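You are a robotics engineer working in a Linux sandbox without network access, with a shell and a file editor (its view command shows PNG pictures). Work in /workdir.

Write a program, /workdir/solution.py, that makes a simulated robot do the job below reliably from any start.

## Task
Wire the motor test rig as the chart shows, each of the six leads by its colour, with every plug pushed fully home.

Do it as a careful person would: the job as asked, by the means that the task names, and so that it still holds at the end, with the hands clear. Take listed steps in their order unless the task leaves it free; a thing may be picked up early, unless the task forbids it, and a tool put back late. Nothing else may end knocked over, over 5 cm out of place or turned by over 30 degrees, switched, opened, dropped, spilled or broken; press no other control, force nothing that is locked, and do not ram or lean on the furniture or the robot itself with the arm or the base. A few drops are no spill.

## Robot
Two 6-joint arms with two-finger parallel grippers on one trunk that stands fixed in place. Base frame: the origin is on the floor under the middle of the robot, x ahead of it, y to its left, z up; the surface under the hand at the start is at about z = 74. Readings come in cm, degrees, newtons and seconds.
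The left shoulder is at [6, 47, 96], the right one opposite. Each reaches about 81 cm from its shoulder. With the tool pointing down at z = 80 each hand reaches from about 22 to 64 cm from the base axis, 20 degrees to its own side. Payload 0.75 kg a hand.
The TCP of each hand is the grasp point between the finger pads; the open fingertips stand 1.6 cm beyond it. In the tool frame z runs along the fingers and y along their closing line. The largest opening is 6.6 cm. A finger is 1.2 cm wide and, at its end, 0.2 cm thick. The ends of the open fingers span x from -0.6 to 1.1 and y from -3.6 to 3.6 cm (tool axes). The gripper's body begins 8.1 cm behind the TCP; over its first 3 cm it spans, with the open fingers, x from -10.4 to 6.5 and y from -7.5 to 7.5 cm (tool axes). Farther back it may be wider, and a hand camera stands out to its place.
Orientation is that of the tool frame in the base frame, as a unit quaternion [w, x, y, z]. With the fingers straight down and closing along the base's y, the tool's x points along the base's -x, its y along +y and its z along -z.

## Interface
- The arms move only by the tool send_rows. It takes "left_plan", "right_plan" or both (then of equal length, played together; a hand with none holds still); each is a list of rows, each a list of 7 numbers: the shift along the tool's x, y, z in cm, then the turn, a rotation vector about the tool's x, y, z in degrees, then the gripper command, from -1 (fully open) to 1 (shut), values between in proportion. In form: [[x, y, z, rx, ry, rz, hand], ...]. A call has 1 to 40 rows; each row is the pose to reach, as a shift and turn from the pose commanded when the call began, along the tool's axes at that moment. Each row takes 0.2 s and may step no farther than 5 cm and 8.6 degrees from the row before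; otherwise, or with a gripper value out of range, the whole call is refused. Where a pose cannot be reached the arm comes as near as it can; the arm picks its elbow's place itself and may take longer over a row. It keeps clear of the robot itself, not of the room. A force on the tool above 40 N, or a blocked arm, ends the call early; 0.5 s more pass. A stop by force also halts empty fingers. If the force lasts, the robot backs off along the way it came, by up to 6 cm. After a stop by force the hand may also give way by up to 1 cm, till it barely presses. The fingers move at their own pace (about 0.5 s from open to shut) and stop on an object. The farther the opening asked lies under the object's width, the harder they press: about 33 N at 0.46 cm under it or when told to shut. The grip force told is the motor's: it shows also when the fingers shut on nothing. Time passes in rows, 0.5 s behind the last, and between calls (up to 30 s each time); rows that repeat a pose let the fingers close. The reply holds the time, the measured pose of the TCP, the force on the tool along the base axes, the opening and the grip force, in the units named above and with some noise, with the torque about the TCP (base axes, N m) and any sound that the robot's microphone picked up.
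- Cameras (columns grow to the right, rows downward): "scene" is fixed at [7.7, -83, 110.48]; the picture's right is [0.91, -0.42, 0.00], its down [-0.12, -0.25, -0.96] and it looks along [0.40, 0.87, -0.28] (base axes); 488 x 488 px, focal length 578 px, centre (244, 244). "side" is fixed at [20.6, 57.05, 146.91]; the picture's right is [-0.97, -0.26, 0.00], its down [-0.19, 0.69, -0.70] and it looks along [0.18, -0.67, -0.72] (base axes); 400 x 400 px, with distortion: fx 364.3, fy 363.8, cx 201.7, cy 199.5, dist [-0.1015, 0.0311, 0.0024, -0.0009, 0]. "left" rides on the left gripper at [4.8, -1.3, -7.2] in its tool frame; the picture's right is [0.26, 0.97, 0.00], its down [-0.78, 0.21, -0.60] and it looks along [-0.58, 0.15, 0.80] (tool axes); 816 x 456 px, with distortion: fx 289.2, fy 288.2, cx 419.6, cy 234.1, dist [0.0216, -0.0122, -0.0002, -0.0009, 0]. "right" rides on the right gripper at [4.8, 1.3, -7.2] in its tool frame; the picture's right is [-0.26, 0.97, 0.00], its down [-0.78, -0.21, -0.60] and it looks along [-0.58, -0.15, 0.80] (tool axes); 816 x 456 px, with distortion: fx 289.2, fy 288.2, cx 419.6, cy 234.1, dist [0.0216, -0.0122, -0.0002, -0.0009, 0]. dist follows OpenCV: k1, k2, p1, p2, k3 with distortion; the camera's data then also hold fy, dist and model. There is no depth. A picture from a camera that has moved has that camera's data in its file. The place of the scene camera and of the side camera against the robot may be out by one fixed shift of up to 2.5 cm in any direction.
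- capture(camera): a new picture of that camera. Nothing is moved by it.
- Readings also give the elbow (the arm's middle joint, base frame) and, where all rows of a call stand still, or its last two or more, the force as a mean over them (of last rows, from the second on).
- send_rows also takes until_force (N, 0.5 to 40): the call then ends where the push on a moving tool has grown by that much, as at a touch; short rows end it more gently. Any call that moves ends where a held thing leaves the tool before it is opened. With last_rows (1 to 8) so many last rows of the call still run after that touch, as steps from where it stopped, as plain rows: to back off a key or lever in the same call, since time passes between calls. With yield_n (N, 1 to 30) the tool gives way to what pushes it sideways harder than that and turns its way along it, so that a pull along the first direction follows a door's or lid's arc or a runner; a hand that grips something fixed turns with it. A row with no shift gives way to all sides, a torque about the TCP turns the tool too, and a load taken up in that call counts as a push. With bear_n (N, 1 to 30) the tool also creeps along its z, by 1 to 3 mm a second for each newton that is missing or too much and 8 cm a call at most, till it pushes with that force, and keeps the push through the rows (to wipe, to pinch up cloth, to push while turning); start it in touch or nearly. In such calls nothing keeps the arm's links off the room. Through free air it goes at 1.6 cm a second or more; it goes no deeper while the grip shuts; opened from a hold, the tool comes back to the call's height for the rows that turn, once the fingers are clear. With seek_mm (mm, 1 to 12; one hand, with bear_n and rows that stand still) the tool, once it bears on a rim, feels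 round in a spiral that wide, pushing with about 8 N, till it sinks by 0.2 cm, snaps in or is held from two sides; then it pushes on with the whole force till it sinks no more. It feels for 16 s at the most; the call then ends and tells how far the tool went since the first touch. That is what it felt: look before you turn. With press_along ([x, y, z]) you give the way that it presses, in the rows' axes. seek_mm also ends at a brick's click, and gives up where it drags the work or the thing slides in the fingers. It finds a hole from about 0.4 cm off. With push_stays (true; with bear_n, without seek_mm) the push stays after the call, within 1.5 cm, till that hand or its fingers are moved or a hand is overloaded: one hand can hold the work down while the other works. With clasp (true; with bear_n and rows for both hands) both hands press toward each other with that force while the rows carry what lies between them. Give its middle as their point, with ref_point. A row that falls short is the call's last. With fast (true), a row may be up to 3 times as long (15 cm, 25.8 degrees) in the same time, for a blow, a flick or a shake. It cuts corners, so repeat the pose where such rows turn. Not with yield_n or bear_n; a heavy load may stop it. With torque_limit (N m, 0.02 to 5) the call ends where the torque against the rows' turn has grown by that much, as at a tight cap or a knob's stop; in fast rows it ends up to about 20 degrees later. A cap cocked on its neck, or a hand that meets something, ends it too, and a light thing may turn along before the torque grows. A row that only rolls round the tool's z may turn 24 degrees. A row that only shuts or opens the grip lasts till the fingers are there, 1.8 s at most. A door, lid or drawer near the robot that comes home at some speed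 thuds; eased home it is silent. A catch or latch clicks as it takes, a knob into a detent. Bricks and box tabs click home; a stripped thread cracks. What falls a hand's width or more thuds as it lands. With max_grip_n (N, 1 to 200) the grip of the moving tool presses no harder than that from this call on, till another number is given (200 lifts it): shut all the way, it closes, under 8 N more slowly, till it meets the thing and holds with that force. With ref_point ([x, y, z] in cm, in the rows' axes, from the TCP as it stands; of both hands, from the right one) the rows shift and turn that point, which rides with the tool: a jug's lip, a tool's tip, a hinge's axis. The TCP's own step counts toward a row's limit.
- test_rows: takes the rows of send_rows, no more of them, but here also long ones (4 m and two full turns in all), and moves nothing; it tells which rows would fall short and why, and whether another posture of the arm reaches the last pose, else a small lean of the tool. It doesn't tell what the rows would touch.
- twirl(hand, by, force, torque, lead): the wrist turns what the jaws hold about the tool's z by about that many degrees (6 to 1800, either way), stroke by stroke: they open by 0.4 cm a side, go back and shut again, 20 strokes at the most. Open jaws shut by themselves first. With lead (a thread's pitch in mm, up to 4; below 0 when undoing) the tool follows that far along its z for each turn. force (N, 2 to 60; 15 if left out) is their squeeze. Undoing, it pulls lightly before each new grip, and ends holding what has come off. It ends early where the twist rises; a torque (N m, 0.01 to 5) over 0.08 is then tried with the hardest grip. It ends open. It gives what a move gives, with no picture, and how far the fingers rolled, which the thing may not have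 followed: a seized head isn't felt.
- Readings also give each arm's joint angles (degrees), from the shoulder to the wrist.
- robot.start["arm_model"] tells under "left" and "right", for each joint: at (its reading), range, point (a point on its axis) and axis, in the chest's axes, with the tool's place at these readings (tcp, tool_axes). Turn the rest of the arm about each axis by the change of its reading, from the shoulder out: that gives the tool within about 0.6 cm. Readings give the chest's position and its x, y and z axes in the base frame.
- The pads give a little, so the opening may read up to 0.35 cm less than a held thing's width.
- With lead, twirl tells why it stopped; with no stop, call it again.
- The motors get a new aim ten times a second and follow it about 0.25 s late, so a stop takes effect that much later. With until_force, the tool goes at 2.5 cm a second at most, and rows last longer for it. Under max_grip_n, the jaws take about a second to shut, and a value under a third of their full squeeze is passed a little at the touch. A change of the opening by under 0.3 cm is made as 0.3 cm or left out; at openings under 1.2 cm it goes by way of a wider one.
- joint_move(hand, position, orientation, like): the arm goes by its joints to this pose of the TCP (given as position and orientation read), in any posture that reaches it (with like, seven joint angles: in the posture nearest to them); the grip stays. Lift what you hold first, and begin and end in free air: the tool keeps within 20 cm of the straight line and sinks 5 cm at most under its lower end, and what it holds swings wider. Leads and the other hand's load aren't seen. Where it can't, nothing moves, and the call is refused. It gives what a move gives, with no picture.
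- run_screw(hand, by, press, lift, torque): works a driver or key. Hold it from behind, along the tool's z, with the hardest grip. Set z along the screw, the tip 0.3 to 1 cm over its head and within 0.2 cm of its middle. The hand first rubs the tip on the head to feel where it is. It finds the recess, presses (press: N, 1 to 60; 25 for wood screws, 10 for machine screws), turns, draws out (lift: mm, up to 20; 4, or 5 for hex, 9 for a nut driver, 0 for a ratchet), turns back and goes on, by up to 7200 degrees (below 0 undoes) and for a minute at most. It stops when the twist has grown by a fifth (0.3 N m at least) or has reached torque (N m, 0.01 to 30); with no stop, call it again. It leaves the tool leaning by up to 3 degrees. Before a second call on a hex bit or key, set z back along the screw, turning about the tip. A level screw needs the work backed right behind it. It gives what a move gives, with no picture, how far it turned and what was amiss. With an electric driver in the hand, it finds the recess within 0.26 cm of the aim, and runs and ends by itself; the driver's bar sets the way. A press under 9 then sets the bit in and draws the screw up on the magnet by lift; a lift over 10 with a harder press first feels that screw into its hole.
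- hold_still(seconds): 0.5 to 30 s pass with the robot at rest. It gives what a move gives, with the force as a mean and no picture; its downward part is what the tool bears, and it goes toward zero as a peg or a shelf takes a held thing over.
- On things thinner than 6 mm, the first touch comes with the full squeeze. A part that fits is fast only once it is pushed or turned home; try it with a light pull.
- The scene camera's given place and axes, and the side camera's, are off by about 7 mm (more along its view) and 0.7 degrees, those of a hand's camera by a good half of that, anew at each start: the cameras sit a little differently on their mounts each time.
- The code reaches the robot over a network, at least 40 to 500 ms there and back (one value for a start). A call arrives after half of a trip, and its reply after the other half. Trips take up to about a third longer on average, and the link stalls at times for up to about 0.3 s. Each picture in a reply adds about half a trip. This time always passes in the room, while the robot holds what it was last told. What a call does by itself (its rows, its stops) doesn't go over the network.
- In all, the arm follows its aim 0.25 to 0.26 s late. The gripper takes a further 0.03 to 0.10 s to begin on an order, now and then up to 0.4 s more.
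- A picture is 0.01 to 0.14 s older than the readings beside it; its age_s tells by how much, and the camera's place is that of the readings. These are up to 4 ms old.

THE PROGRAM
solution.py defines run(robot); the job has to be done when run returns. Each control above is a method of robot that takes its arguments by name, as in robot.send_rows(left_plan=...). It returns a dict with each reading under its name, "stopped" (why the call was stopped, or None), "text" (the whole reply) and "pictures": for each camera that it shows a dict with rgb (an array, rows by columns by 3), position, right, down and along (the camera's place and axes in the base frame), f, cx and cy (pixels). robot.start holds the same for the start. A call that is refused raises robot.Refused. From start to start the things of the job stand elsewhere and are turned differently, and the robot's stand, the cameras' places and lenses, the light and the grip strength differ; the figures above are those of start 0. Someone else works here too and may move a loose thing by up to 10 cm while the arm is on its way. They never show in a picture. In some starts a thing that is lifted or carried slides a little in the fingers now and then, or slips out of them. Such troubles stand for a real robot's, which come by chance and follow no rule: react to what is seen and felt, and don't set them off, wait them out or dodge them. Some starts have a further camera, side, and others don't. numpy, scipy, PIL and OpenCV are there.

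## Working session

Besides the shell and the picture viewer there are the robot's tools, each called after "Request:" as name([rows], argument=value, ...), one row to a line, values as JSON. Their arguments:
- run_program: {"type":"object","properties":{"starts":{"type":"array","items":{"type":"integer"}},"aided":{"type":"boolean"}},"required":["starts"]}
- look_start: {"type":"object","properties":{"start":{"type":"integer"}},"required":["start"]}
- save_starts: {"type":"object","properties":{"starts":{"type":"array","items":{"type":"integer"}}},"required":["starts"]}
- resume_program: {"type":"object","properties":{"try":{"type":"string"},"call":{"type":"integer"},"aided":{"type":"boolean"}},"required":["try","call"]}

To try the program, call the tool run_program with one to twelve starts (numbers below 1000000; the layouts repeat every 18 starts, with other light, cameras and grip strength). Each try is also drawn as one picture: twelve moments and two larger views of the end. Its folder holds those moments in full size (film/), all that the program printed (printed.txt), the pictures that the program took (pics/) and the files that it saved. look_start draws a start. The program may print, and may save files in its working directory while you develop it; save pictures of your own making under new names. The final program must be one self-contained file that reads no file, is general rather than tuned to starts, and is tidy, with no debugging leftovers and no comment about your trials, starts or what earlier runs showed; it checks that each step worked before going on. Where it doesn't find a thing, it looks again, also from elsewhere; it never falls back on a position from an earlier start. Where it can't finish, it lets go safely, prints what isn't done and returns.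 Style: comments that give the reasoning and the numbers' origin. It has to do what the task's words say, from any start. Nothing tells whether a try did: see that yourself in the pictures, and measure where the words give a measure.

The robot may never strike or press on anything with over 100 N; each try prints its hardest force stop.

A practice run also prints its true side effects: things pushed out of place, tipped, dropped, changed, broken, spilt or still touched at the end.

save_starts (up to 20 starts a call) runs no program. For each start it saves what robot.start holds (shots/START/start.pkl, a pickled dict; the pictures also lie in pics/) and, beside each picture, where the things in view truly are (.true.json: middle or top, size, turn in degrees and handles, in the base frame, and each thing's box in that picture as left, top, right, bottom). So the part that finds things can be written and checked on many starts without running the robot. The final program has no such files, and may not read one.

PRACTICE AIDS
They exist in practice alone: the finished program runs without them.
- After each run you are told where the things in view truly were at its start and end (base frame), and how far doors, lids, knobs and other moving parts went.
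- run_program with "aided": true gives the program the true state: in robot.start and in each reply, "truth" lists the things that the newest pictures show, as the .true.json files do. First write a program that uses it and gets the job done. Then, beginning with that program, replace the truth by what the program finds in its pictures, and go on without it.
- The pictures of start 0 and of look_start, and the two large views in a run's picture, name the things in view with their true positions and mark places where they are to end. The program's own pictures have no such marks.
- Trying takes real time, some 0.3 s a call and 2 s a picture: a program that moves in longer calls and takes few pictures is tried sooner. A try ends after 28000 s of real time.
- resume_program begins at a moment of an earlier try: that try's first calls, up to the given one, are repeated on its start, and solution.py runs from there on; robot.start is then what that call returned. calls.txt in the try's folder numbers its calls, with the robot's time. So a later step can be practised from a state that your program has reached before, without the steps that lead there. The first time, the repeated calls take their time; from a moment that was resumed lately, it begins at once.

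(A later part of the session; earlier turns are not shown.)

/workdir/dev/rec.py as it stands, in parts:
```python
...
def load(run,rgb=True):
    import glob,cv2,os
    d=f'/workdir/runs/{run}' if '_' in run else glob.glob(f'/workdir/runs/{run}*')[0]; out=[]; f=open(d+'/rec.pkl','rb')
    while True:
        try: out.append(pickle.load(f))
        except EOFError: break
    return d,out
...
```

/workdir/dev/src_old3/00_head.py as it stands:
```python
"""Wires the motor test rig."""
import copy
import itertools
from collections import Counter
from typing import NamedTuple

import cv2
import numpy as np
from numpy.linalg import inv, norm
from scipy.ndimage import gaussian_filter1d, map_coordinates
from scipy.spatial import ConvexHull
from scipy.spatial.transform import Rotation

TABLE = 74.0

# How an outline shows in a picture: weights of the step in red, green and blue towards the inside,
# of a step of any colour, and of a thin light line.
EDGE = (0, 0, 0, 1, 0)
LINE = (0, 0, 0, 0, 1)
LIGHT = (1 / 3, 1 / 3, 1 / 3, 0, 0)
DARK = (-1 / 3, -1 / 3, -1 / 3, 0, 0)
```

```bash
cd /workdir/dev; python - <<'E'
import rec,numpy as np
np.set_printoptions(precision=0,suppress=True,linewidth=200)
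d,L=rec.load('016_start42')
print([k for k in L[0][2] if 'joint' in k], L[0][2]['arm_model']['right']['range'])
for n in (478,479,481,483,484,485,500,502,504,505,506,509,512,553,554,560,578):
    r=L[n][2]
    if 'right_joint angles' in r: print(n,np.array(r['right_joint angles']),r['stopped'] and r['stopped'][:80])
E
for s in 39 33 49 45 20 28; do python lg.py 016_start$s | grep -E "FAILED|STOP|W |NO WAY|STAGE|topple|AGAIN|skew" | cut -c1-250 | sed "s/^/$s /"; done
```

```text
['left_joint angles', 'right_joint angles'] [[-175.0, 175.0], [-104.0, 70.0], [0.0, 0.0], [2.0, 178.0], [-175.0, 175.0], [-105.0, 126.0], [-175.0, 175.0]]
478 [  8.  18.   0. 116.  -8.  37.  41.] None
479 [  3.   9.   0. 134.  -0.  22.   4.] None
481 [  4.  18.   0. 131. -25.   3.  30.] None
483 [  4.  16.   0. 134. -31.   2.  35.] None
484 [  4.  13.   0. 134. -15.   4.  20.] None
485 [  7.  25.   0. 117. -10.  30.  43.] None
500 [  3.   8.   0. 138.  -1.  17.   5.] None
502 [  3.  15.   0. 135. -19.   2.  22.] None
504 [  3.  10.   0. 138.  -1.   6.   5.] None
505 [  7.  23.   0. 118.  -8.  33.  39.] None
506 [  7.  25.   0. 118.  -9.  31.  40.] None
509 [  7.  15.   0. 119.  -6.  46.  37.] None
512 [  9.  17.   0. 125. -24.  26.  56.] None
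553 [  4.  15.   0. 120.  -6.  45.  34.] None
554 [-22.  24.   0. 100.   0.  59. -91.] None
560 [ 15.  21.   0. 104.   1.  57. -55.] None
39 @78 blue4(47,-1 14°) | Z motor L35 skew-12 o3.0 r0.01 | h0.79..... g1.6 i0.6 a0.59 s0.86 A.. 8:0.44 14:0.84* 0:0.87
39 @142 red3(51,4 -2°) | driver R40 skew24 o3.5 | h0.8. g1.6 i0.64 a0.64 s0.88 A.. 8:0.57 14:1.05* 0:1.05
39 @193 green1(48,20 19°) | driver L20  STAGE [41.85 -8.96] -53 | h0.94. g1.58
39 @209 green1(41,-7 -82°) | driver R20 b1.0  STAGE [37.34 -6.98] -64 | h0.94..... g2.69 FAILED pick
39 @222 green1(41,-7 -82°) | driver L20 o2.3 r0.06 STAGE [37.34 -6.98] -64 | h0.87.. d0.32 g1.6
39 @237 green1(36,-5 -89°) | driver L10 b5.1 o1.3 r0.01 covered STAGE [41.85 -8.96] -53 | h0.69^12... g0.29
39 @257 green1(40,-7 -87°) | driver R20 b1.0 skew-12 o3.0 r0.06 STAGE [44.85 -9.95] -48 | h0.91... g1.6
39 @273 green1(43,-8 -81°) | driver R25 b2.0 skew12 o2.6 r0.11 | h0.88^7..... d0.23 g1.6 i0.65 a0.65 s0.86 A... 8:0.53 14:0.95* 0:0.92
39 @366 white1(40,-23 6°) | driver R10 b5.1 o1.3 covered STAGE [ 41.94 -27.96] 18 | h0.78..... g0.18
33 @47 blue1(42,-10 -25°)(44,-4 -25°) | driver R10 b3.6 o1.7 STAGE [ 41.86 -15.19] -23 | h0.94. g0.57
33 @83 blue1(44,-4 -20°) | Z motor L35 r0.69 | h0.82.... g1.64 i0.62 a0.63 s0.88 A... 8:0.16 14:0.65 STOP 107 stopped in row 5 (left hand): the arm was blocked; the commanded pose is now the measured one 20:0.7 W A.. 8:0.28 STOP 112 stopped in row 5 (le
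33 @156 red3(49,3 -26°) | driver L30  STAGE [47.91 -4.22] -29 | h0.86..... g1.59
33 @178 red5(47,-4 -51°) | driver R40 skew24 o3.5 | h0.82.. g1.61 i0.56 a0.58 s0.87 A.. 8:0.43 14:1.06* 0:1.03
33 @210 green1(42,22 -19°)(41,17 -20°) | Y motor L20 | h0.94..... g2.68 FAILED pick
33 @250 green1(41,15 -63°) | driver L20  STAGE [38.89 -8.18] -60 | h0.94.. g1.59
33 @414 black1(44,-36 35°) | driver R30 skew12 o2.6 | h0.69..... g1.2 i0.52 AGAIN0.65(0.09,0.15,-5.31) a0.63 s0.79 A... 8:0.55 14:0.84 20:1.15* 0:1.13
49 @75 blue4(48,-0 8°) | Z motor L35 | h0.8.. g1.6 i0.57 a0.58 s0.78 A.. 8:0.03 STOP 101 stopped in row 5 (left hand): the force on the tool passed its limit at 40 N (the readings are from after the stop); the commanded pose is now the measured one 14:0
49 @128 red1(40,4 -22°) | driver L10 b4.6 o1.3 covered STAGE [40.76 -2.03] -36 | h0.82..... g0.19
49 @145 red1(39,-1 -59°) | driver R35 skew24 o3.5 | M h0.85.. g1.6 i0.6 a0.63 s0.89 A.. 8:0.46 14:1.07* 0:1.07
49 @191 green1(50,18 16°) | driver L20 r0.15 STAGE [36.25 -7.03] -64 | h0.92... d0.77 g2.62 FAILED pick
49 @203 green1(50,18 16°) | driver L30 b1.0  STAGE [36.25 -7.03] -64 | h0.89.. d0.78 g2.58 FAILED pick
49 @215 green1(50,18 16°) | driver L20 b2.0  STAGE [36.25 -7.03] -64 | h0.93. d0.23 g1.6
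49 @325 white1(46,-26 17°) | driver R10 b4.6 o1.3 covered STAGE [ 46.74 -21.04] 22 | h0.71.. g0.24
45 @75 blue1(50,-7 3°) | Z motor R40  STAGE [50.67 5.72] 24 | h0.82.... g1.57
45 @94 blue1(41,-2 33° r83) | Z motor R10 b6.1 o1.3 covered STAGE [40.17 6.8 ] 43 | h0.44 FAILED pick
45 @101 blue6(49,5 34°) | Z motor L35 skew-12 o3.0 | h0.82.. g1.6 i0.57 a0.59 s0.86 A.... 8:0.47 14:0.98* 0:0.97
45 @166 red6(43,-3 -53°) | driver R30 skew12 o3.0 | h0.75.. d0.24 g1.6 i0.66 a0.67 s0.88 A.. 8:0.32 14:0.85* 0:0.93
45 @199 green1(41,12 25°)(39,17 25°) | Y motor L30 | h0.85.. g1.57 i0.5 AGAIN0.65(0.14,0.08,-0.62) a0.64 s0.85 A.. 8:0.42 14:0.95* 0:0.95
45 @222 green1(44,9 -48°) | driver L20 b3.6 o1.7 covered STAGE [46.06 -8.24] -39 | h0.84... g0.63
45 @333 white1(50,-31 39°) | driver R10 b6.1 o1.3 covered STAGE [ 50.42 -26.27] 19 | h0.79.. g0.23
45 @349 white1(49,-26 38°) | driver R30 skew12 o3.0 | h0.79..... g1.6 i0.56 a0.59 s0.84 A..... 8:0.42 14:0.92* 0:0.92
45 @378 black1(38,-38 -1°)(38,-44 -1°) | driver R30 skew-24 o3.1 | h0.89..... g1.18 i0.69 a0.67 s0.85 A... 8:0.5 14:1.0* 0:1.0
20 @47 blue5(50,-7 -14°)(52,-2 -14°) | driver R30 | h0.83..... d0.24 g1.58 i0.68 a0.68 s0.87 A.... 8:0.46 14:0.77 20:0.82 STOP 81 stopped in row 5 (right hand): the arm was blocked; the commanded pose is now the measured one 26:0.82 STOP 82 stopped in r
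20 @106 blue4(52,-2 16°) | Z motor L40 skew-24 o3.5 | h0.79..... g1.6 i0.54 a0.58 s0.81 A..... 8:0.42 14:0.89* 0:0.87
20 @141 red5(51,8 3°)(51,3 2°) | X motor L30 | h0.83..... g2.69 FAILED pick
20 @196 red4(51,3 -10°) | driver R35 skew24 o3.5 | h0.62..... g1.6 M STOP 216 stopped in row 3 (right hand): the force on the tool passed its limit at 40 N (the readings are from after the stop); the commanded pose is now the measured one MISS 216 [  1.
20 @266 green1(41,8 -50°) | driver L20 covered STAGE [37.28 -9.89] -62 | h0.87... g1.58
20 @381 white2(47,-25 27° r-88). d0.63 topple right 10 1.0 [-0.26 -0.13 -0.1   0.33 -0.39 -0.24]
28 @69 blue1(39,14 25°) | Z motor L30 | h0.88..... g2.68 FAILED pick
28 @102 red1(44,25 -33°)(41,20 -33°) | X motor L15 | h0.97... g1.57 i0.48 AGAIN0.75(0.13,0.15,-0.25) a0.75 s0.8 A... 8:0.46 14:0.95* 0:0.9
28 @126 red1(41,20 -30°) | driver L10 b4.6 o1.3 covered STAGE [40.68 15.19] -25 | h0.81. g0.23
28 @184 green1(40,32 -18°) | driver L30 skew24 o3.5 | h0.92..... g1.6 i0.53 AGAIN0.64(0.24,0.19,-3.07) a0.65 s0.74 A.. 8:0.39 14:0.72 20:0.93* 0:0.88
28 @288 white1(38,-8 49°) | driver R10 b3.6 o1.7 covered STAGE [43.69 -4.81] 22 | h0.83. g0.55
28 @324 black1(42,-31 -27°)(45,-26 -28°) | supply R30 o2.3 | h0.7.. d0.26 g1.19 i0.45 AGAIN0.6(0.1,0.09,-5.46) a0.56 s0.93 A.. 8:0.58 14:0.95 20:1.09 26:1.2* 0:1.2
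```

```bash
cd /workdir/dev; wc -l src/*; cat src/00_head.py src/10_geometry.py src/20_arm.py
```

```text
   22 src/00_head.py
   49 src/10_geometry.py
   61 src/20_arm.py
  199 src/30_vision.py
  106 src/40_hand.py
   66 src/45_models.py
  182 src/50_motion.py
   28 src/55_survey.py
  196 src/60_find.py
  225 src/70_plan.py
  365 src/80_job.py
 1499 total
"""Wires the motor test rig."""
import copy
import functools
import itertools
from collections import Counter
from typing import NamedTuple

import cv2
import numpy as np
from numpy.linalg import inv, norm
from scipy.ndimage import gaussian_filter1d, map_coordinates
from scipy.spatial import ConvexHull
from scipy.spatial.transform import Rotation

TABLE = 74.0

# How an outline shows in a picture: weights of the step in red, green and blue towards the inside,
# of a step of any colour, and of a thin light line.
EDGE = (0, 0, 0, 1, 0)
LINE = (0, 0, 0, 0, 1)
LIGHT = (1 / 3, 1 / 3, 1 / 3, 0, 0)
DARK = (-1 / 3, -1 / 3, -1 / 3, 0, 0)
# ------------------------------------------------------------------ geometry
# Poses are 4 x 4 matrices, lengths are in cm, and angles in degrees unless marked otherwise.

def rot(vector):
    """Rotation matrix of a rotation vector in degrees."""
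    return cv2.Rodrigues(np.radians(np.asarray(vector, float)))[0]


def rotvec(matrix):
    return Rotation.from_matrix(matrix).as_rotvec(degrees=True)


def pose(position=(0, 0, 0), rotation=None):
    out = np.eye(4)
    out[:3, 3] = position
    if rotation is not None:
        out[:3, :3] = rotation
    return out


def flat_pose(position, heading):
    return pose(position, rot([0, 0, heading]))


def apply(frame, points):
    return np.asarray(points, float) @ frame[:3, :3].T + frame[:3, 3]


def nudged(frame, twist):
    """The frame after a shift and a turn, both given in its own axes."""
    return frame @ pose(twist[:3], rot(twist[3:]))


def between(start, end):
    """The shift and turn that lead from one frame to the other, in the axes of the first."""
    step = inv(start) @ end
    return np.r_[step[:3, 3], rotvec(step[:3, :3])]


def heading_of(frame):
    return np.degrees(np.arctan2(frame[1, 0], frame[0, 0]))


def wrapped(angle):
    return (angle + 180) % 360 - 180


def unit(vectors):
    return vectors / (norm(vectors, axis=-1, keepdims=True) + 1e-12)
# ------------------------------------------------------------------ one arm's kinematics

class Kinematics:
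    """One arm's chain, taken from the arm model, and what is known of the errors in its readings.

    The true joint angles are the read ones plus constant offsets, and the camera sits on the true
    tool at the pose mount. Both start from the given values and are calibrated from pictures.
    """

    def __init__(self, hand, start):
        self.hand, self.side = hand, 1 if hand == "left" else -1
        model = start["arm_model"][hand]
        used = [k for k, (low, high) in enumerate(model["range"]) if high > low]
        self.limits = np.array(model["range"], float)[used]
        points = np.array(model["point"], float)[used]
        self.shoulder = points[1] + np.round(start["chest position"], 1)
        self.upper, self.fore = norm(points[2] - points[1]), norm(points[4] - points[2])
        self.wrist = norm(np.array(model["tcp"]) - points[4])
        bend = np.degrees(np.arccos(unit(points[2] - points[1]) @ unit(points[4] - points[2])))
        self.crook = model["at"][used[2]] - bend  # the elbow's reading when the arm is straight
        self.offsets = np.zeros(6)
        self.given_mount = inv(read_pose(start, hand)) @ camera_pose(start["pictures"][hand])
        self.mount = self.seen_mount = self.given_mount

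    def forward(self, joints):
        waist, shoulder, elbow, roll, pitch, spin = joints
        upper = rot([0, 0, -self.side * waist]) @ rot([0, shoulder + self.crook, 0])
        fore = upper @ rot([0, elbow - self.crook, 0])
        tool = fore @ rot([0, 0, -self.side * roll]) @ rot([0, pitch, 0]) @ rot([0, 0, -self.side * spin])
        return pose(self.shoulder + self.upper * upper[:, 2] + self.fore * fore[:, 2] + self.wrist * tool[:, 2], tool)

    def inverse(self, tool):
        """The joint angles for a tool pose, with the elbow up and the wrist bent down."""
        to_wrist = tool[:3, 3] - self.wrist * tool[:3, 2] - self.shoulder
        waist = np.degrees(np.arctan2(to_wrist[1], to_wrist[0]))
        cosine = (to_wrist @ to_wrist - self.upper ** 2 - self.fore ** 2) / (2 * self.upper * self.fore)
        bend = np.arccos(np.clip(cosine, -1, 1))
        lean = np.arctan2(norm(to_wrist[:2]), to_wrist[2]) - np.arctan2(self.fore * np.sin(bend),
                                                                      self.upper + self.fore * np.cos(bend))
        rest = (rot([0, 0, waist]) @ rot([0, np.degrees(lean + bend), 0])).T @ tool[:3, :3]
        roll, spin = np.degrees([np.arctan2(rest[1, 2], rest[0, 2]), np.arctan2(rest[2, 1], -rest[2, 0])])
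        return np.array([-self.side * waist, np.degrees(lean) - self.crook, np.degrees(bend) + self.crook,
                         -self.side * roll, np.degrees(np.arccos(np.clip(rest[2, 2], -1, 1))), -self.side * spin])

    def slack(self, tool):
        """How far the wrist stays short of the straight arm's length at this pose."""
        return self.upper + self.fore - norm(tool[:3, 3] - self.wrist * tool[:3, 2] - self.shoulder)

    def view(self, picture, gap):
        # The camera's reading has finer steps than the tool's, so the joint angles are taken from it.
        return View(picture, self, self.inverse(camera_pose(picture) @ inv(self.given_mount)), gap)


def read_pose(reply, hand):
    w, x, y, z = reply[hand + "_orientation"]
    return pose(reply[hand + "_position"], Rotation.from_quat([x, y, z, w]).as_matrix())


def camera_pose(picture):
    axes = np.array([picture["right"], picture["down"], picture["along"]], float).T
    return pose(picture["position"], Rotation.from_matrix(axes).as_matrix())
```

```bash
cd /workdir/dev; cat src/50_motion.py
```

```text
# ------------------------------------------------------------------ moving an arm

class Link:
    """The robot, its latest readings, which both arms share, and how many snaps have been heard."""

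    def __init__(self, robot):
        self.robot, self.reply, self.snaps = robot, robot.start, 0


class Arm(Kinematics):
    """Moves the true tool, as against the read one, to poses in the base frame.

    Friction makes each joint trail its command by about PLAY degrees in the way it last moved, around a
    sag that gravity sets. The command is put ahead by that much, and the sag is learnt from each move.
    """

    PLAY = np.array([0.1, 0.78, 0.4, 0.3, 0.25, 0.2])
    STIFFNESS = np.array([57, 200, 260, 44, 70, 9])  # N m per radian, measured against the fixed rig

    def __init__(self, hand, link):
        super().__init__(hand, link.reply)
        self.link, self.grip = link, -1.0
        self.command = read_pose(link.reply, hand)
        self.sag = np.array([0, 0.4, -0.1, 0.2, 0.1, 0])

    @property
    def joints(self):
        return self.inverse(read_pose(self.link.reply, self.hand))

    @property
    def tool(self):
        return self.forward(self.joints + self.offsets)

    @property
    def gap(self):
        return self.link.reply[self.hand + "_finger_gap"]

    def look(self):
        return self.view(self.link.robot.capture(camera=self.hand)["pictures"][self.hand], self.gap)

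    def send(self, commands, grip):
        """Plays commanded poses as rows, split so that no step is longer than a row may be; tells whether all ran."""
        steps, link = [], self.link
        for before, after in zip([self.command] + commands, commands):
            twist = between(before, after)
            parts = int(max(norm(twist[:3]) / 4.8, norm(twist[3:]) / 8.2)) + 1
            steps += [nudged(before, twist * (k + 1) / parts) for k in range(parts)]
        for first in range(0, len(steps), 40):
            rows = [[*map(float, between(self.command, step)), float(grip)] for step in steps[first:first + 40]]
            link.reply = link.robot.send_rows(**{self.hand + "_plan": rows})
            link.snaps += "snap" in str(link.reply.get("heard"))
            self.command, self.grip = steps[first + len(rows) - 1], grip
            if link.reply["stopped"]:
                note("  STOP", link.robot.n, link.reply["stopped"][:200])
                self.command = reached = read_pose(link.reply, self.hand)
                if "row's line" in link.reply["stopped"]:
                    self.command = min(steps, key=lambda step: norm(step[:3, 3] - reached[:3, 3]))
                return False
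        return True

    def move(self, *targets, gap=None, stride=3.5, rest=0, free=True):
        """Goes through the poses on straight lines; tells whether it got there without a stop.

        Nothing is learnt from a move that is not free, as it may end on the table.
        """
        joints, commands = self.joints, []
        lead, travel = wrapped(self.inverse(self.command) - joints).clip(-2, 2), np.zeros(6)
        for before, after in zip([self.tool, *targets], targets):
            twist = between(before, after)
            parts = int(max(norm(twist[:3]) / stride, norm(twist[3:]) / 7)) + 1
            for k in range(parts):
                step = wrapped(self.inverse(nudged(before, twist * (k + 1) / parts)) - self.offsets - joints)
                travel = np.where(step * travel > 0, travel + step, step)
                # A joint that has hardly anywhere to go keeps the lead that it has.
                lead = lead + (np.abs(travel) / 0.15).clip(0, 1) * (np.sign(step) * self.PLAY - self.sag - lead)
                joints = joints + step
                commands.append(self.forward(joints + lead))
        arrived = self.send(commands + commands[-1:] * rest, self.grip if gap is None else 1 - gap / 3.3)
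        miss = wrapped(self.joints - joints)
        if np.abs(miss).max() > 2 and free: note("  MISS", self.link.robot.n, miss)
        if arrived and free and np.abs(miss).max() < 3:
            self.sag = (self.sag + np.where(np.abs(travel) > 0.15, 0.5, 0) * miss.clip(-1, 1)).clip(-1.5, 1.5)
        return arrived

    def swing(self, start, end):
        """Poses on a straight line between two, turned so that the wrist's joints move evenly and it stays bent."""
        first, last = self.inverse(start), self.inverse(end)
        tools = []
        for share in np.linspace(0, 1, 2 + int(np.abs(last - first).max() / 12))[1:]:
            position, joints = start[:3, 3] + share * (end - start)[:3, 3], first + share * (last - first)
            for _ in range(4):
                tool = pose(position, self.forward(joints)[:3, :3])
                joints[:3] += 0.5 * (self.inverse(tool) - joints)[:3]
            tools.append(tool)
        return tools[:-1] + [end]

    def lean(self, point, force):
        """How far each joint's command must lie ahead for a point that rides with the tool to exert a force."""
        joints = self.joints + self.offsets
        here = apply(self.forward(joints), point)
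        levers = np.array([apply(self.forward(joints + step), point) - here for step in 0.1 * np.eye(6)]) / np.radians(0.1)
        return np.degrees(levers @ force / 100 / self.STIFFNESS)

    def set_gap(self, gap):
        self.send([self.command], 1 - gap / 3.3)


class Rail:
    """Moves a point that rides with the tool along the x axis of the frame home; depths count from its origin.

    held is the frame in the tool that is to lie parallel to home, and the point lies length ahead in it.
    The commands depend on the wanted depth and force alone, so the arm repeats a stroke to within 0.3 mm,
    and what one stroke misses by can be taken off the next.
    """

    def __init__(self, arm, home, held, length=0.0):
        self.arm, self.home, self.held, self.length = arm, home, held, length
        self.trim, self.force = np.zeros(3), 0.0

    @property
    def tip(self):
        return apply(inv(self.home) @ self.arm.tool @ self.held, [self.length, 0, 0])

    def tool(self, depth, aside=(0, 0)):
        return self.home @ pose(self.trim + [depth - self.length, *aside]) @ inv(self.held)

    def command(self, depth, way=1, force=0.0):
        """The commanded pose that brings the tip to a depth, going in (way 1) or out (-1), and presses there."""
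        arm = self.arm
        joints = arm.inverse(self.tool(depth))
        rate = wrapped(joints - arm.inverse(self.tool(depth - 1)))
        along, across = (arm.lean(self.held[:3, 3], self.home[:3, k]) for k in (0, 1))
        # The arm counts as blocked once the soft waist trails by about 8.5 degrees. What would need more
        # than 7.3 is pushed straight away from the shoulder instead, and the socket's wall takes the rest.
        excess = force * along[0] - np.clip(force * along[0], -7.3, 7.3)
        lean = force * along - (excess and excess / across[0]) * across
        return arm.forward(joints - arm.offsets + way * (rate / 0.15).clip(-1, 1) * arm.PLAY - arm.sag + lean)

    def line_up(self, aside, within):
        """Repeats the last of the approach until it ends just short of depth 0, this far off the axis."""
        for _ in range(5):
            back = [self.command(depth, -1) for depth in (-0.9, -1.5, -1.5)]
            if not self.arm.send(back + [self.command(depth) for depth in np.linspace(-1.4, -0.15, 6)], self.arm.grip):
                return False
            miss = self.tip - [-0.15, *aside]
            note("    stroke", miss, "trim", self.trim)
            if (np.abs(miss) < within).all() or norm(miss) > 2:
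                break
            self.trim -= 0.9 * miss
        return norm(miss[1:]) < 0.2

    def press(self, depth, force):
        """Goes on to a depth while the force changes smoothly, and stays there for a moment."""
        depths = np.linspace(min(self.tip[0] + 0.2, depth), depth, 4)
        ramp = [self.command(at, 1, now) for at, now in zip(depths, np.linspace(self.force, force, 4))]
        done = self.arm.send(ramp + ramp[-1:], self.arm.grip)
        self.force = force if done else 0.0
        note("    press" if self.length else "    lower", force, between(self.home, self.arm.tool @ self.held @ pose([self.length, 0, 0])), self.arm.link.reply[self.arm.hand + "_wrist_force"], self.arm.link.reply.get("heard") or "", self.arm.link.robot.n)
        return done

    def push_home(self):
        """Presses a held plug ever harder while its tip is in the socket; tells whether it was heard to snap in."""
        link, snaps = self.arm.link, self.arm.link.snaps
        going = self.tip[0] > 0.3 or self.press(0.55, 8)
        for force in (14, 20, 26, 32, 40):
            # Against the face, the give of arm and pads alone reads as up to 0.57 cm of depth at 14 N.
            if not going or link.snaps > snaps or force > 14 and self.tip[0] < 0.6:
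                break
            going = self.press(self.length + 0.1, force)
        if self.force:
            self.press(self.tip[0] - 0.1, 0)
        return link.snaps > snaps

    def withdraw(self):
        """Draws the tip out, with a light pull if need be; tells whether it came."""
        for depth in (-1.5, -3.0):
            self.arm.send([self.command(at, -1) for at in np.linspace(self.tip[0], depth, 4)], self.arm.grip)
            note("    withdraw", self.tip)
            if self.tip[0] < 0.1:
                return True
        self.press(self.tip[0], 0)
        return False
```

```bash
cd /workdir/dev; cat src/70_plan.py
```

```text
# ------------------------------------------------------------------ planning

# The gripper's body with the camera, from the robot's description.
PALM = box((-10.4, 7.0), (-7.5, 7.5), (-12, -8.1), look=None)
# How far the jaws may be turned against a plug, which gains reach.
SKEWS = (0, 12, -12, 24, -24)


class Socket(NamedTuple):
    lead: Lead
    unit: str

    def frame(self, units):
        """Where the plug's frame lies once it is home."""
        if self.unit == "driver":
            return units[self.unit] @ pose([0, self.lead.port, SOCKET_HEIGHT])
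        return units[self.unit] @ pose([-0.045 if UNITS[self.unit] is MOTOR else 0, 0, SOCKET_HEIGHT])


SOCKETS = [Socket(lead, name) for lead in LEADS for name in ("driver", lead.device)]


@functools.cache
def fingertips(pitch):
    """The tool in a level frame that lies between the pads, at the height of their lowest corner."""
    axes = tool_pose((0, 0, 0), 0, pitch)[:3, :3]
    lowest = min((axes @ [x, 0, 1.67])[2] for x in (-0.14, 0.86))
    return pose([-(axes @ [0.35, 0, 1.2])[0], 0, -lowest], axes)


def hold(pitch, back=1.45, skew=0.0):
    """The tool in a plug's frame, with the fingertips 4 mm below its axis and that far behind its front."""
    return flat_pose([-back, 0, -0.4], skew) @ fingertips(pitch)


def width_at(lead, skew):
    """Half the opening that a plug takes up between pads 1.5 cm long that are turned against it."""
    return lead.body[0] / np.cos(np.radians(skew)) + 0.75 * np.tan(np.radians(abs(skew)))


def raised(frame, by):
    return pose([0, 0, by]) @ frame


def lookout(tool):
    """Behind and above a pose at a socket and tipped down, so that a held plug is seen against the table."""
    return pose(tool[:3, 3] + [-10, 0, 2.5], tool[:3, :3] @ rot([0, 15, 0]))


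def within_reach(arm, tool, care=1.0):
    """Whether the arm gets there short of being straight, and clear of the wrist's singular posture.

    Plans are made with full care, which leaves room for things to turn out a little differently.
    """
    joints, spare = arm.inverse(tool), care * np.array([12, 4, 4, 12, 12, 12])  # the wrist's readings may be far off
    return (arm.slack(tool) > 1.8 * care and joints[4] > 16 * care and abs(joints[3]) < 110
            and (joints > arm.limits[:, 0] + spare).all() and (joints < arm.limits[:, 1] - spare).all())


def clear_of_rig(tool, row, gap):
    """Whether the hand stays before the units or above them, and short of the chart behind them."""
    edge = np.linspace(FINGER_EDGES[0, 0], FINGER_EDGES[0, 1], 8)
    finger = np.vstack([edge, FINGER[0].points, FINGER[2].points]) + [0, gap / 2, 0]
    depth, _, height = apply(inv(row) @ tool, np.vstack([PALM.points, finger, finger * [1, -1, 1]])).T
    # The casings are up to 7.4 cm high; set back by a centimetre, knobs and flags reach 10.5 cm.
    return bool(((depth < -0.15) | (height > 7.8) & (depth < 0.9) | (height > 11.5) & (depth < 8.5)).all())


def touches(tool, gap, points, margin):
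    local = apply(inv(tool), points)
    mirrored = np.c_[local[:, 0], np.abs(local[:, 1]) - gap / 2, local[:, 2]]
    return PALM.holds(local, margin).any() or any(part.holds(mirrored, margin).any() for part in FINGER)


class Grasp(NamedTuple):
    """A place at which to take a loose plug, by its body or by the cable behind it."""
    lead: Lead
    plug: np.ndarray
    back: float       # how far behind the plug's front
    skew: float       # how far the jaws are turned against the plug, which they square up as they shut
    site: np.ndarray  # the frame of the fingertips there
    opening: float
    risk: float       # how many square cm of other leads lie under or between the fingertips
    covered: bool     # whether something lies across it farther forward

    @property
    def by_body(self):
        return self.back < BODY

    @property
    def cost(self):
        """Best is a clear and square hold round the middle of the body, with a wide opening."""
        if self.by_body:
            spare_lost = width_at(self.lead, self.skew) + 0.5 - self.opening / 2
            return 40 * self.risk + 4 * abs(self.back - 1.45) + abs(self.skew) / 5 + 10 * spare_lost
        return 40 * self.risk + 1 + self.back


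class Way(NamedTuple):
    """Takes a plug to a socket, or to a spot on the table if one is given."""
    cost: float
    grasp: Grasp
    arm: Arm
    pitch: float
    socket: Socket
    spot: np.ndarray = None


class Bench:
    """What is known of the rig and the leads, and what can be done with them."""

    def __init__(self, arms, units):
        self.arms, self.units, self.row = arms, units, units["driver"]
        self.table = self.row[2, 3] - 0.05  # the casings' rounded feet make the fit end this much too high
        self.loose, self.plugged, self.map = {}, set(), None
        self.failed_grasps, self.setbacks, self.chance = [], Counter(), np.random.default_rng(0)

    def open_sockets(self, lead):
        return [socket for socket in SOCKETS if socket.lead is lead and socket not in self.plugged]

    def plugged_parts(self, but=None):
        return [part for socket in SOCKETS if socket in self.plugged and socket != but
                for part in placed(socket.lead.solids(), socket.frame(self.units))]

    def chart(self, views):
        tabs = [part for name, frame in self.units.items() for part in placed(UNITS[name][1:2], frame)]
        self.map = TableMap(views, raised(self.row, -0.05), tabs + self.plugged_parts())

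    def doubt(self, lead):
        """A random extra cost that grows with the failures, so that the next attempt is a different one."""
        return 3 * self.chance.random() * self.setbacks[lead]

    def grasps(self, lead, plug):
        middle, others = middle_of(plug), [other for other in LEADS if other is not lead]
        # Level whatever the plug's roll, as the jaws square it up, and 2 mm above the table.
        level = flat_pose([*middle[:2], max(self.table + 0.2, middle[2] - 0.6)], heading_of(plug))
        places = [(back, skew, level @ flat_pose([BODY / 2 - back, 0, 0], skew), width_at(lead, skew), spare)
                  for back in (1.45, 1.0, 2.0) for skew in SKEWS for spare in (0.5, 0.3)]
        # The cable is only 4 mm thick, so for it the fingertips go down on to the table.
        places += [(BODY + RELIEF / 2 + k * STRIDE, 0, raised(frame, self.table - frame[2, 3]), 0.4 if k < 2 else 0.2, 0.45)
                   for k, frame in enumerate(self.map.trace(lead, plug)) if k]
        under_sockets = apply(inv(self.row), plug[:3, 3])[0] > -BODY - RELIEF - lead.tip[0]
        for back, skew, site, half, spare in places:
            # The pads are 1.5 cm long where they meet a plug, and a fingertip is 2 mm thick.
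            outer = half + spare + 0.35
            risk = self.map.covered(site, (-0.9, 0.9), (-outer, outer), others)
            risk += sum(self.map.covered(site, (-0.9, 0.9), sides, [lead])
                        for sides in ((half + 0.5, outer), (-outer, -half - 0.5)))
            risk += 0.3 * sum(abs(grasp.back - back) < 0.3 and norm(grasp.plug[:3, 3] - plug[:3, 3]) < 1
                              for grasp in self.failed_grasps)
            crossed = min(self.map.covered(level, (BODY / 2 - back, BODY / 2 + lead.tip[0] + 0.4), sides, others)
                          for sides in ((0.9, 1.5), (-1.5, -0.9))) > 0.1
            yield Grasp(lead, plug, back, skew, site, 2 * (half + spare), risk, crossed or under_sockets and back > BODY)

    def can_reach(self, arm, tool, gap):
        taken = np.array([apply(socket.frame(self.units), [-back, 0, 0]) for socket in self.plugged
                          for back in (0.7, 2, 3.3)]).reshape(-1, 3)
        return (within_reach(arm, tool) and within_reach(arm, raised(tool, 8)) and clear_of_rig(tool, self.row, gap)
                and not touches(tool, gap, taken, 0.8))

    def givers(self, socket, back=1.45):
        """The (cost, arm, pitch) with which a socket can be entered; a nearly straight arm is hard to aim."""
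        home = socket.frame(self.units)
        tools = [(arm, pitch, home @ hold(pitch, back)) for arm in self.arms for pitch in range(10, 50, 5)]
        return [(abs(pitch - 30) / 5 + max(0, 8 - arm.slack(tool)), arm, pitch) for arm, pitch, tool in tools
                if within_reach(arm, tool) and within_reach(arm, lookout(tool))
                and clear_of_rig(home @ hold(pitch, back - 0.2), self.row, 2.7)]

    def direct(self, grasps, socket):
        """The best way for a plug straight to a socket, or None."""
        grasps = [grasp for grasp in grasps if grasp.by_body and not on_its_side(grasp.plug, grasp.lead)]
        givers = {back: self.givers(socket, back) for back in {grasp.back for grasp in grasps}}
        ways = [Way(cost + grasp.cost + self.doubt(socket.lead), grasp, arm, pitch, socket)
                for grasp in grasps for cost, arm, pitch in givers[grasp.back]]
        return next((way for way in sorted(ways, key=lambda way: way.cost)
                     if self.can_reach(way.arm, way.grasp.site @ fingertips(way.pitch), way.grasp.opening)), None)

    def spots(self, plug, socket):
        """Places on the table from which a plug could go straight to the socket, the nearest and barest first."""
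        lead, givers, goal = socket.lead, self.givers(socket), socket.frame(self.units)[:3, 3]
        anchors = [other.frame(self.units) for other in self.plugged if other.lead is lead]
        far_end = (anchors + [other for other in self.loose[lead] if other is not plug] + [plug])[0]
        far_along = apply(inv(self.row), far_end[:3, 3])[1]
        # Let go, a plug turns until it points away from the bottom of its cable's loop, some 27 cm before the row.
        spots = [self.row @ flat_pose([depth, along, lead.body[1]], np.degrees(np.arctan2((along - far_along) / 2, depth + 27)))
                 for depth in np.arange(-6, -20, -1.5) for along in np.arange(-42, 42.1, 1.0)]
        # The cable is 37 cm long between its plugs and needs some of that for its bends.
        spots = [spot for spot in spots if all(norm((spot - anchor)[:3] @ [-BODY - RELIEF, 0, 0, 1]) < 33 for anchor in anchors)]
        costs = [norm(spot[:3, 3] - plug[:3, 3]) + 0.25 * norm(spot[:3, 3] - goal) + self.doubt(lead)
                 + 6 * self.map.covered(spot, (-BODY - 1, 1), (-2, 2), unseen=0.15)
                 + 1.5 * self.map.covered(spot, (-BODY - 3, 2.5), (-3, 3), unseen=0.15) for spot in spots]
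        # It may spring back by a centimetre and turn by 15 degrees either way.
        for astray in ([flat_pose([0, side, 0], 15 * turn) for side in (1, -1) for turn in (1, -1)], [np.eye(4)]):
            for k in np.argsort(costs):
                if all(any(self.can_reach(arm, spots[k] @ error @ hold(pitch, 1.45, skew), 3.3)
                           for skew in SKEWS[:1] + SKEWS[-2:] for _, arm, pitch in givers[::-2]) for error in astray):
                    yield costs[k], spots[k]

    def staging(self, grasps, socket):
        """The best way for a plug to a spot from which it can go on to the socket, or None."""
        spots = list(itertools.islice(self.spots(grasps[0].plug, socket), 25))
        for grasp in sorted(grasps, key=lambda grasp: grasp.cost):
            takers = [(arm, pitch) for pitch in ((20, 10, 30, 0, 40) if grasp.by_body else (10, 0, 20, 30, 40))
                      for arm in self.arms if self.can_reach(arm, grasp.site @ fingertips(pitch), grasp.opening)]
            for (cost, spot), (arm, pitch) in itertools.product(spots, takers):
                if self.can_reach(arm, spot @ hold(pitch, grasp.back), grasp.opening):
                    return Way(8 + cost / 5 + grasp.cost, grasp, arm, pitch, socket, spot)
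        return None

    def next_way(self, lead):
        """What to do next with a lead: straight into a socket if possible, and with its two plugs going the nearer ways."""
        sockets, plugs = self.open_sockets(lead), self.loose[lead]
        grasps = [list(self.grasps(lead, plug)) for plug in plugs]

        def carry(k, socket):
            pairs = [(plugs[k], socket)] + list(zip(plugs[:k] + plugs[k + 1:], set(sockets) - {socket}))
            return sum(norm(plug[:3, 3] - goal.frame(self.units)[:3, 3]) ** 2 for plug, goal in pairs) / 20

        def planned(plan):
            return [way._replace(cost=way.cost + carry(k, socket)) for k in range(len(plugs)) for socket in sockets
                    for way in [plan(grasps[k], socket)] if way]

        ways = planned(self.direct)
        ways = [way for way in ways if way.grasp.risk < 0.12] or ways + planned(self.staging)
        return min(ways, key=lambda way: way.cost, default=None)
```

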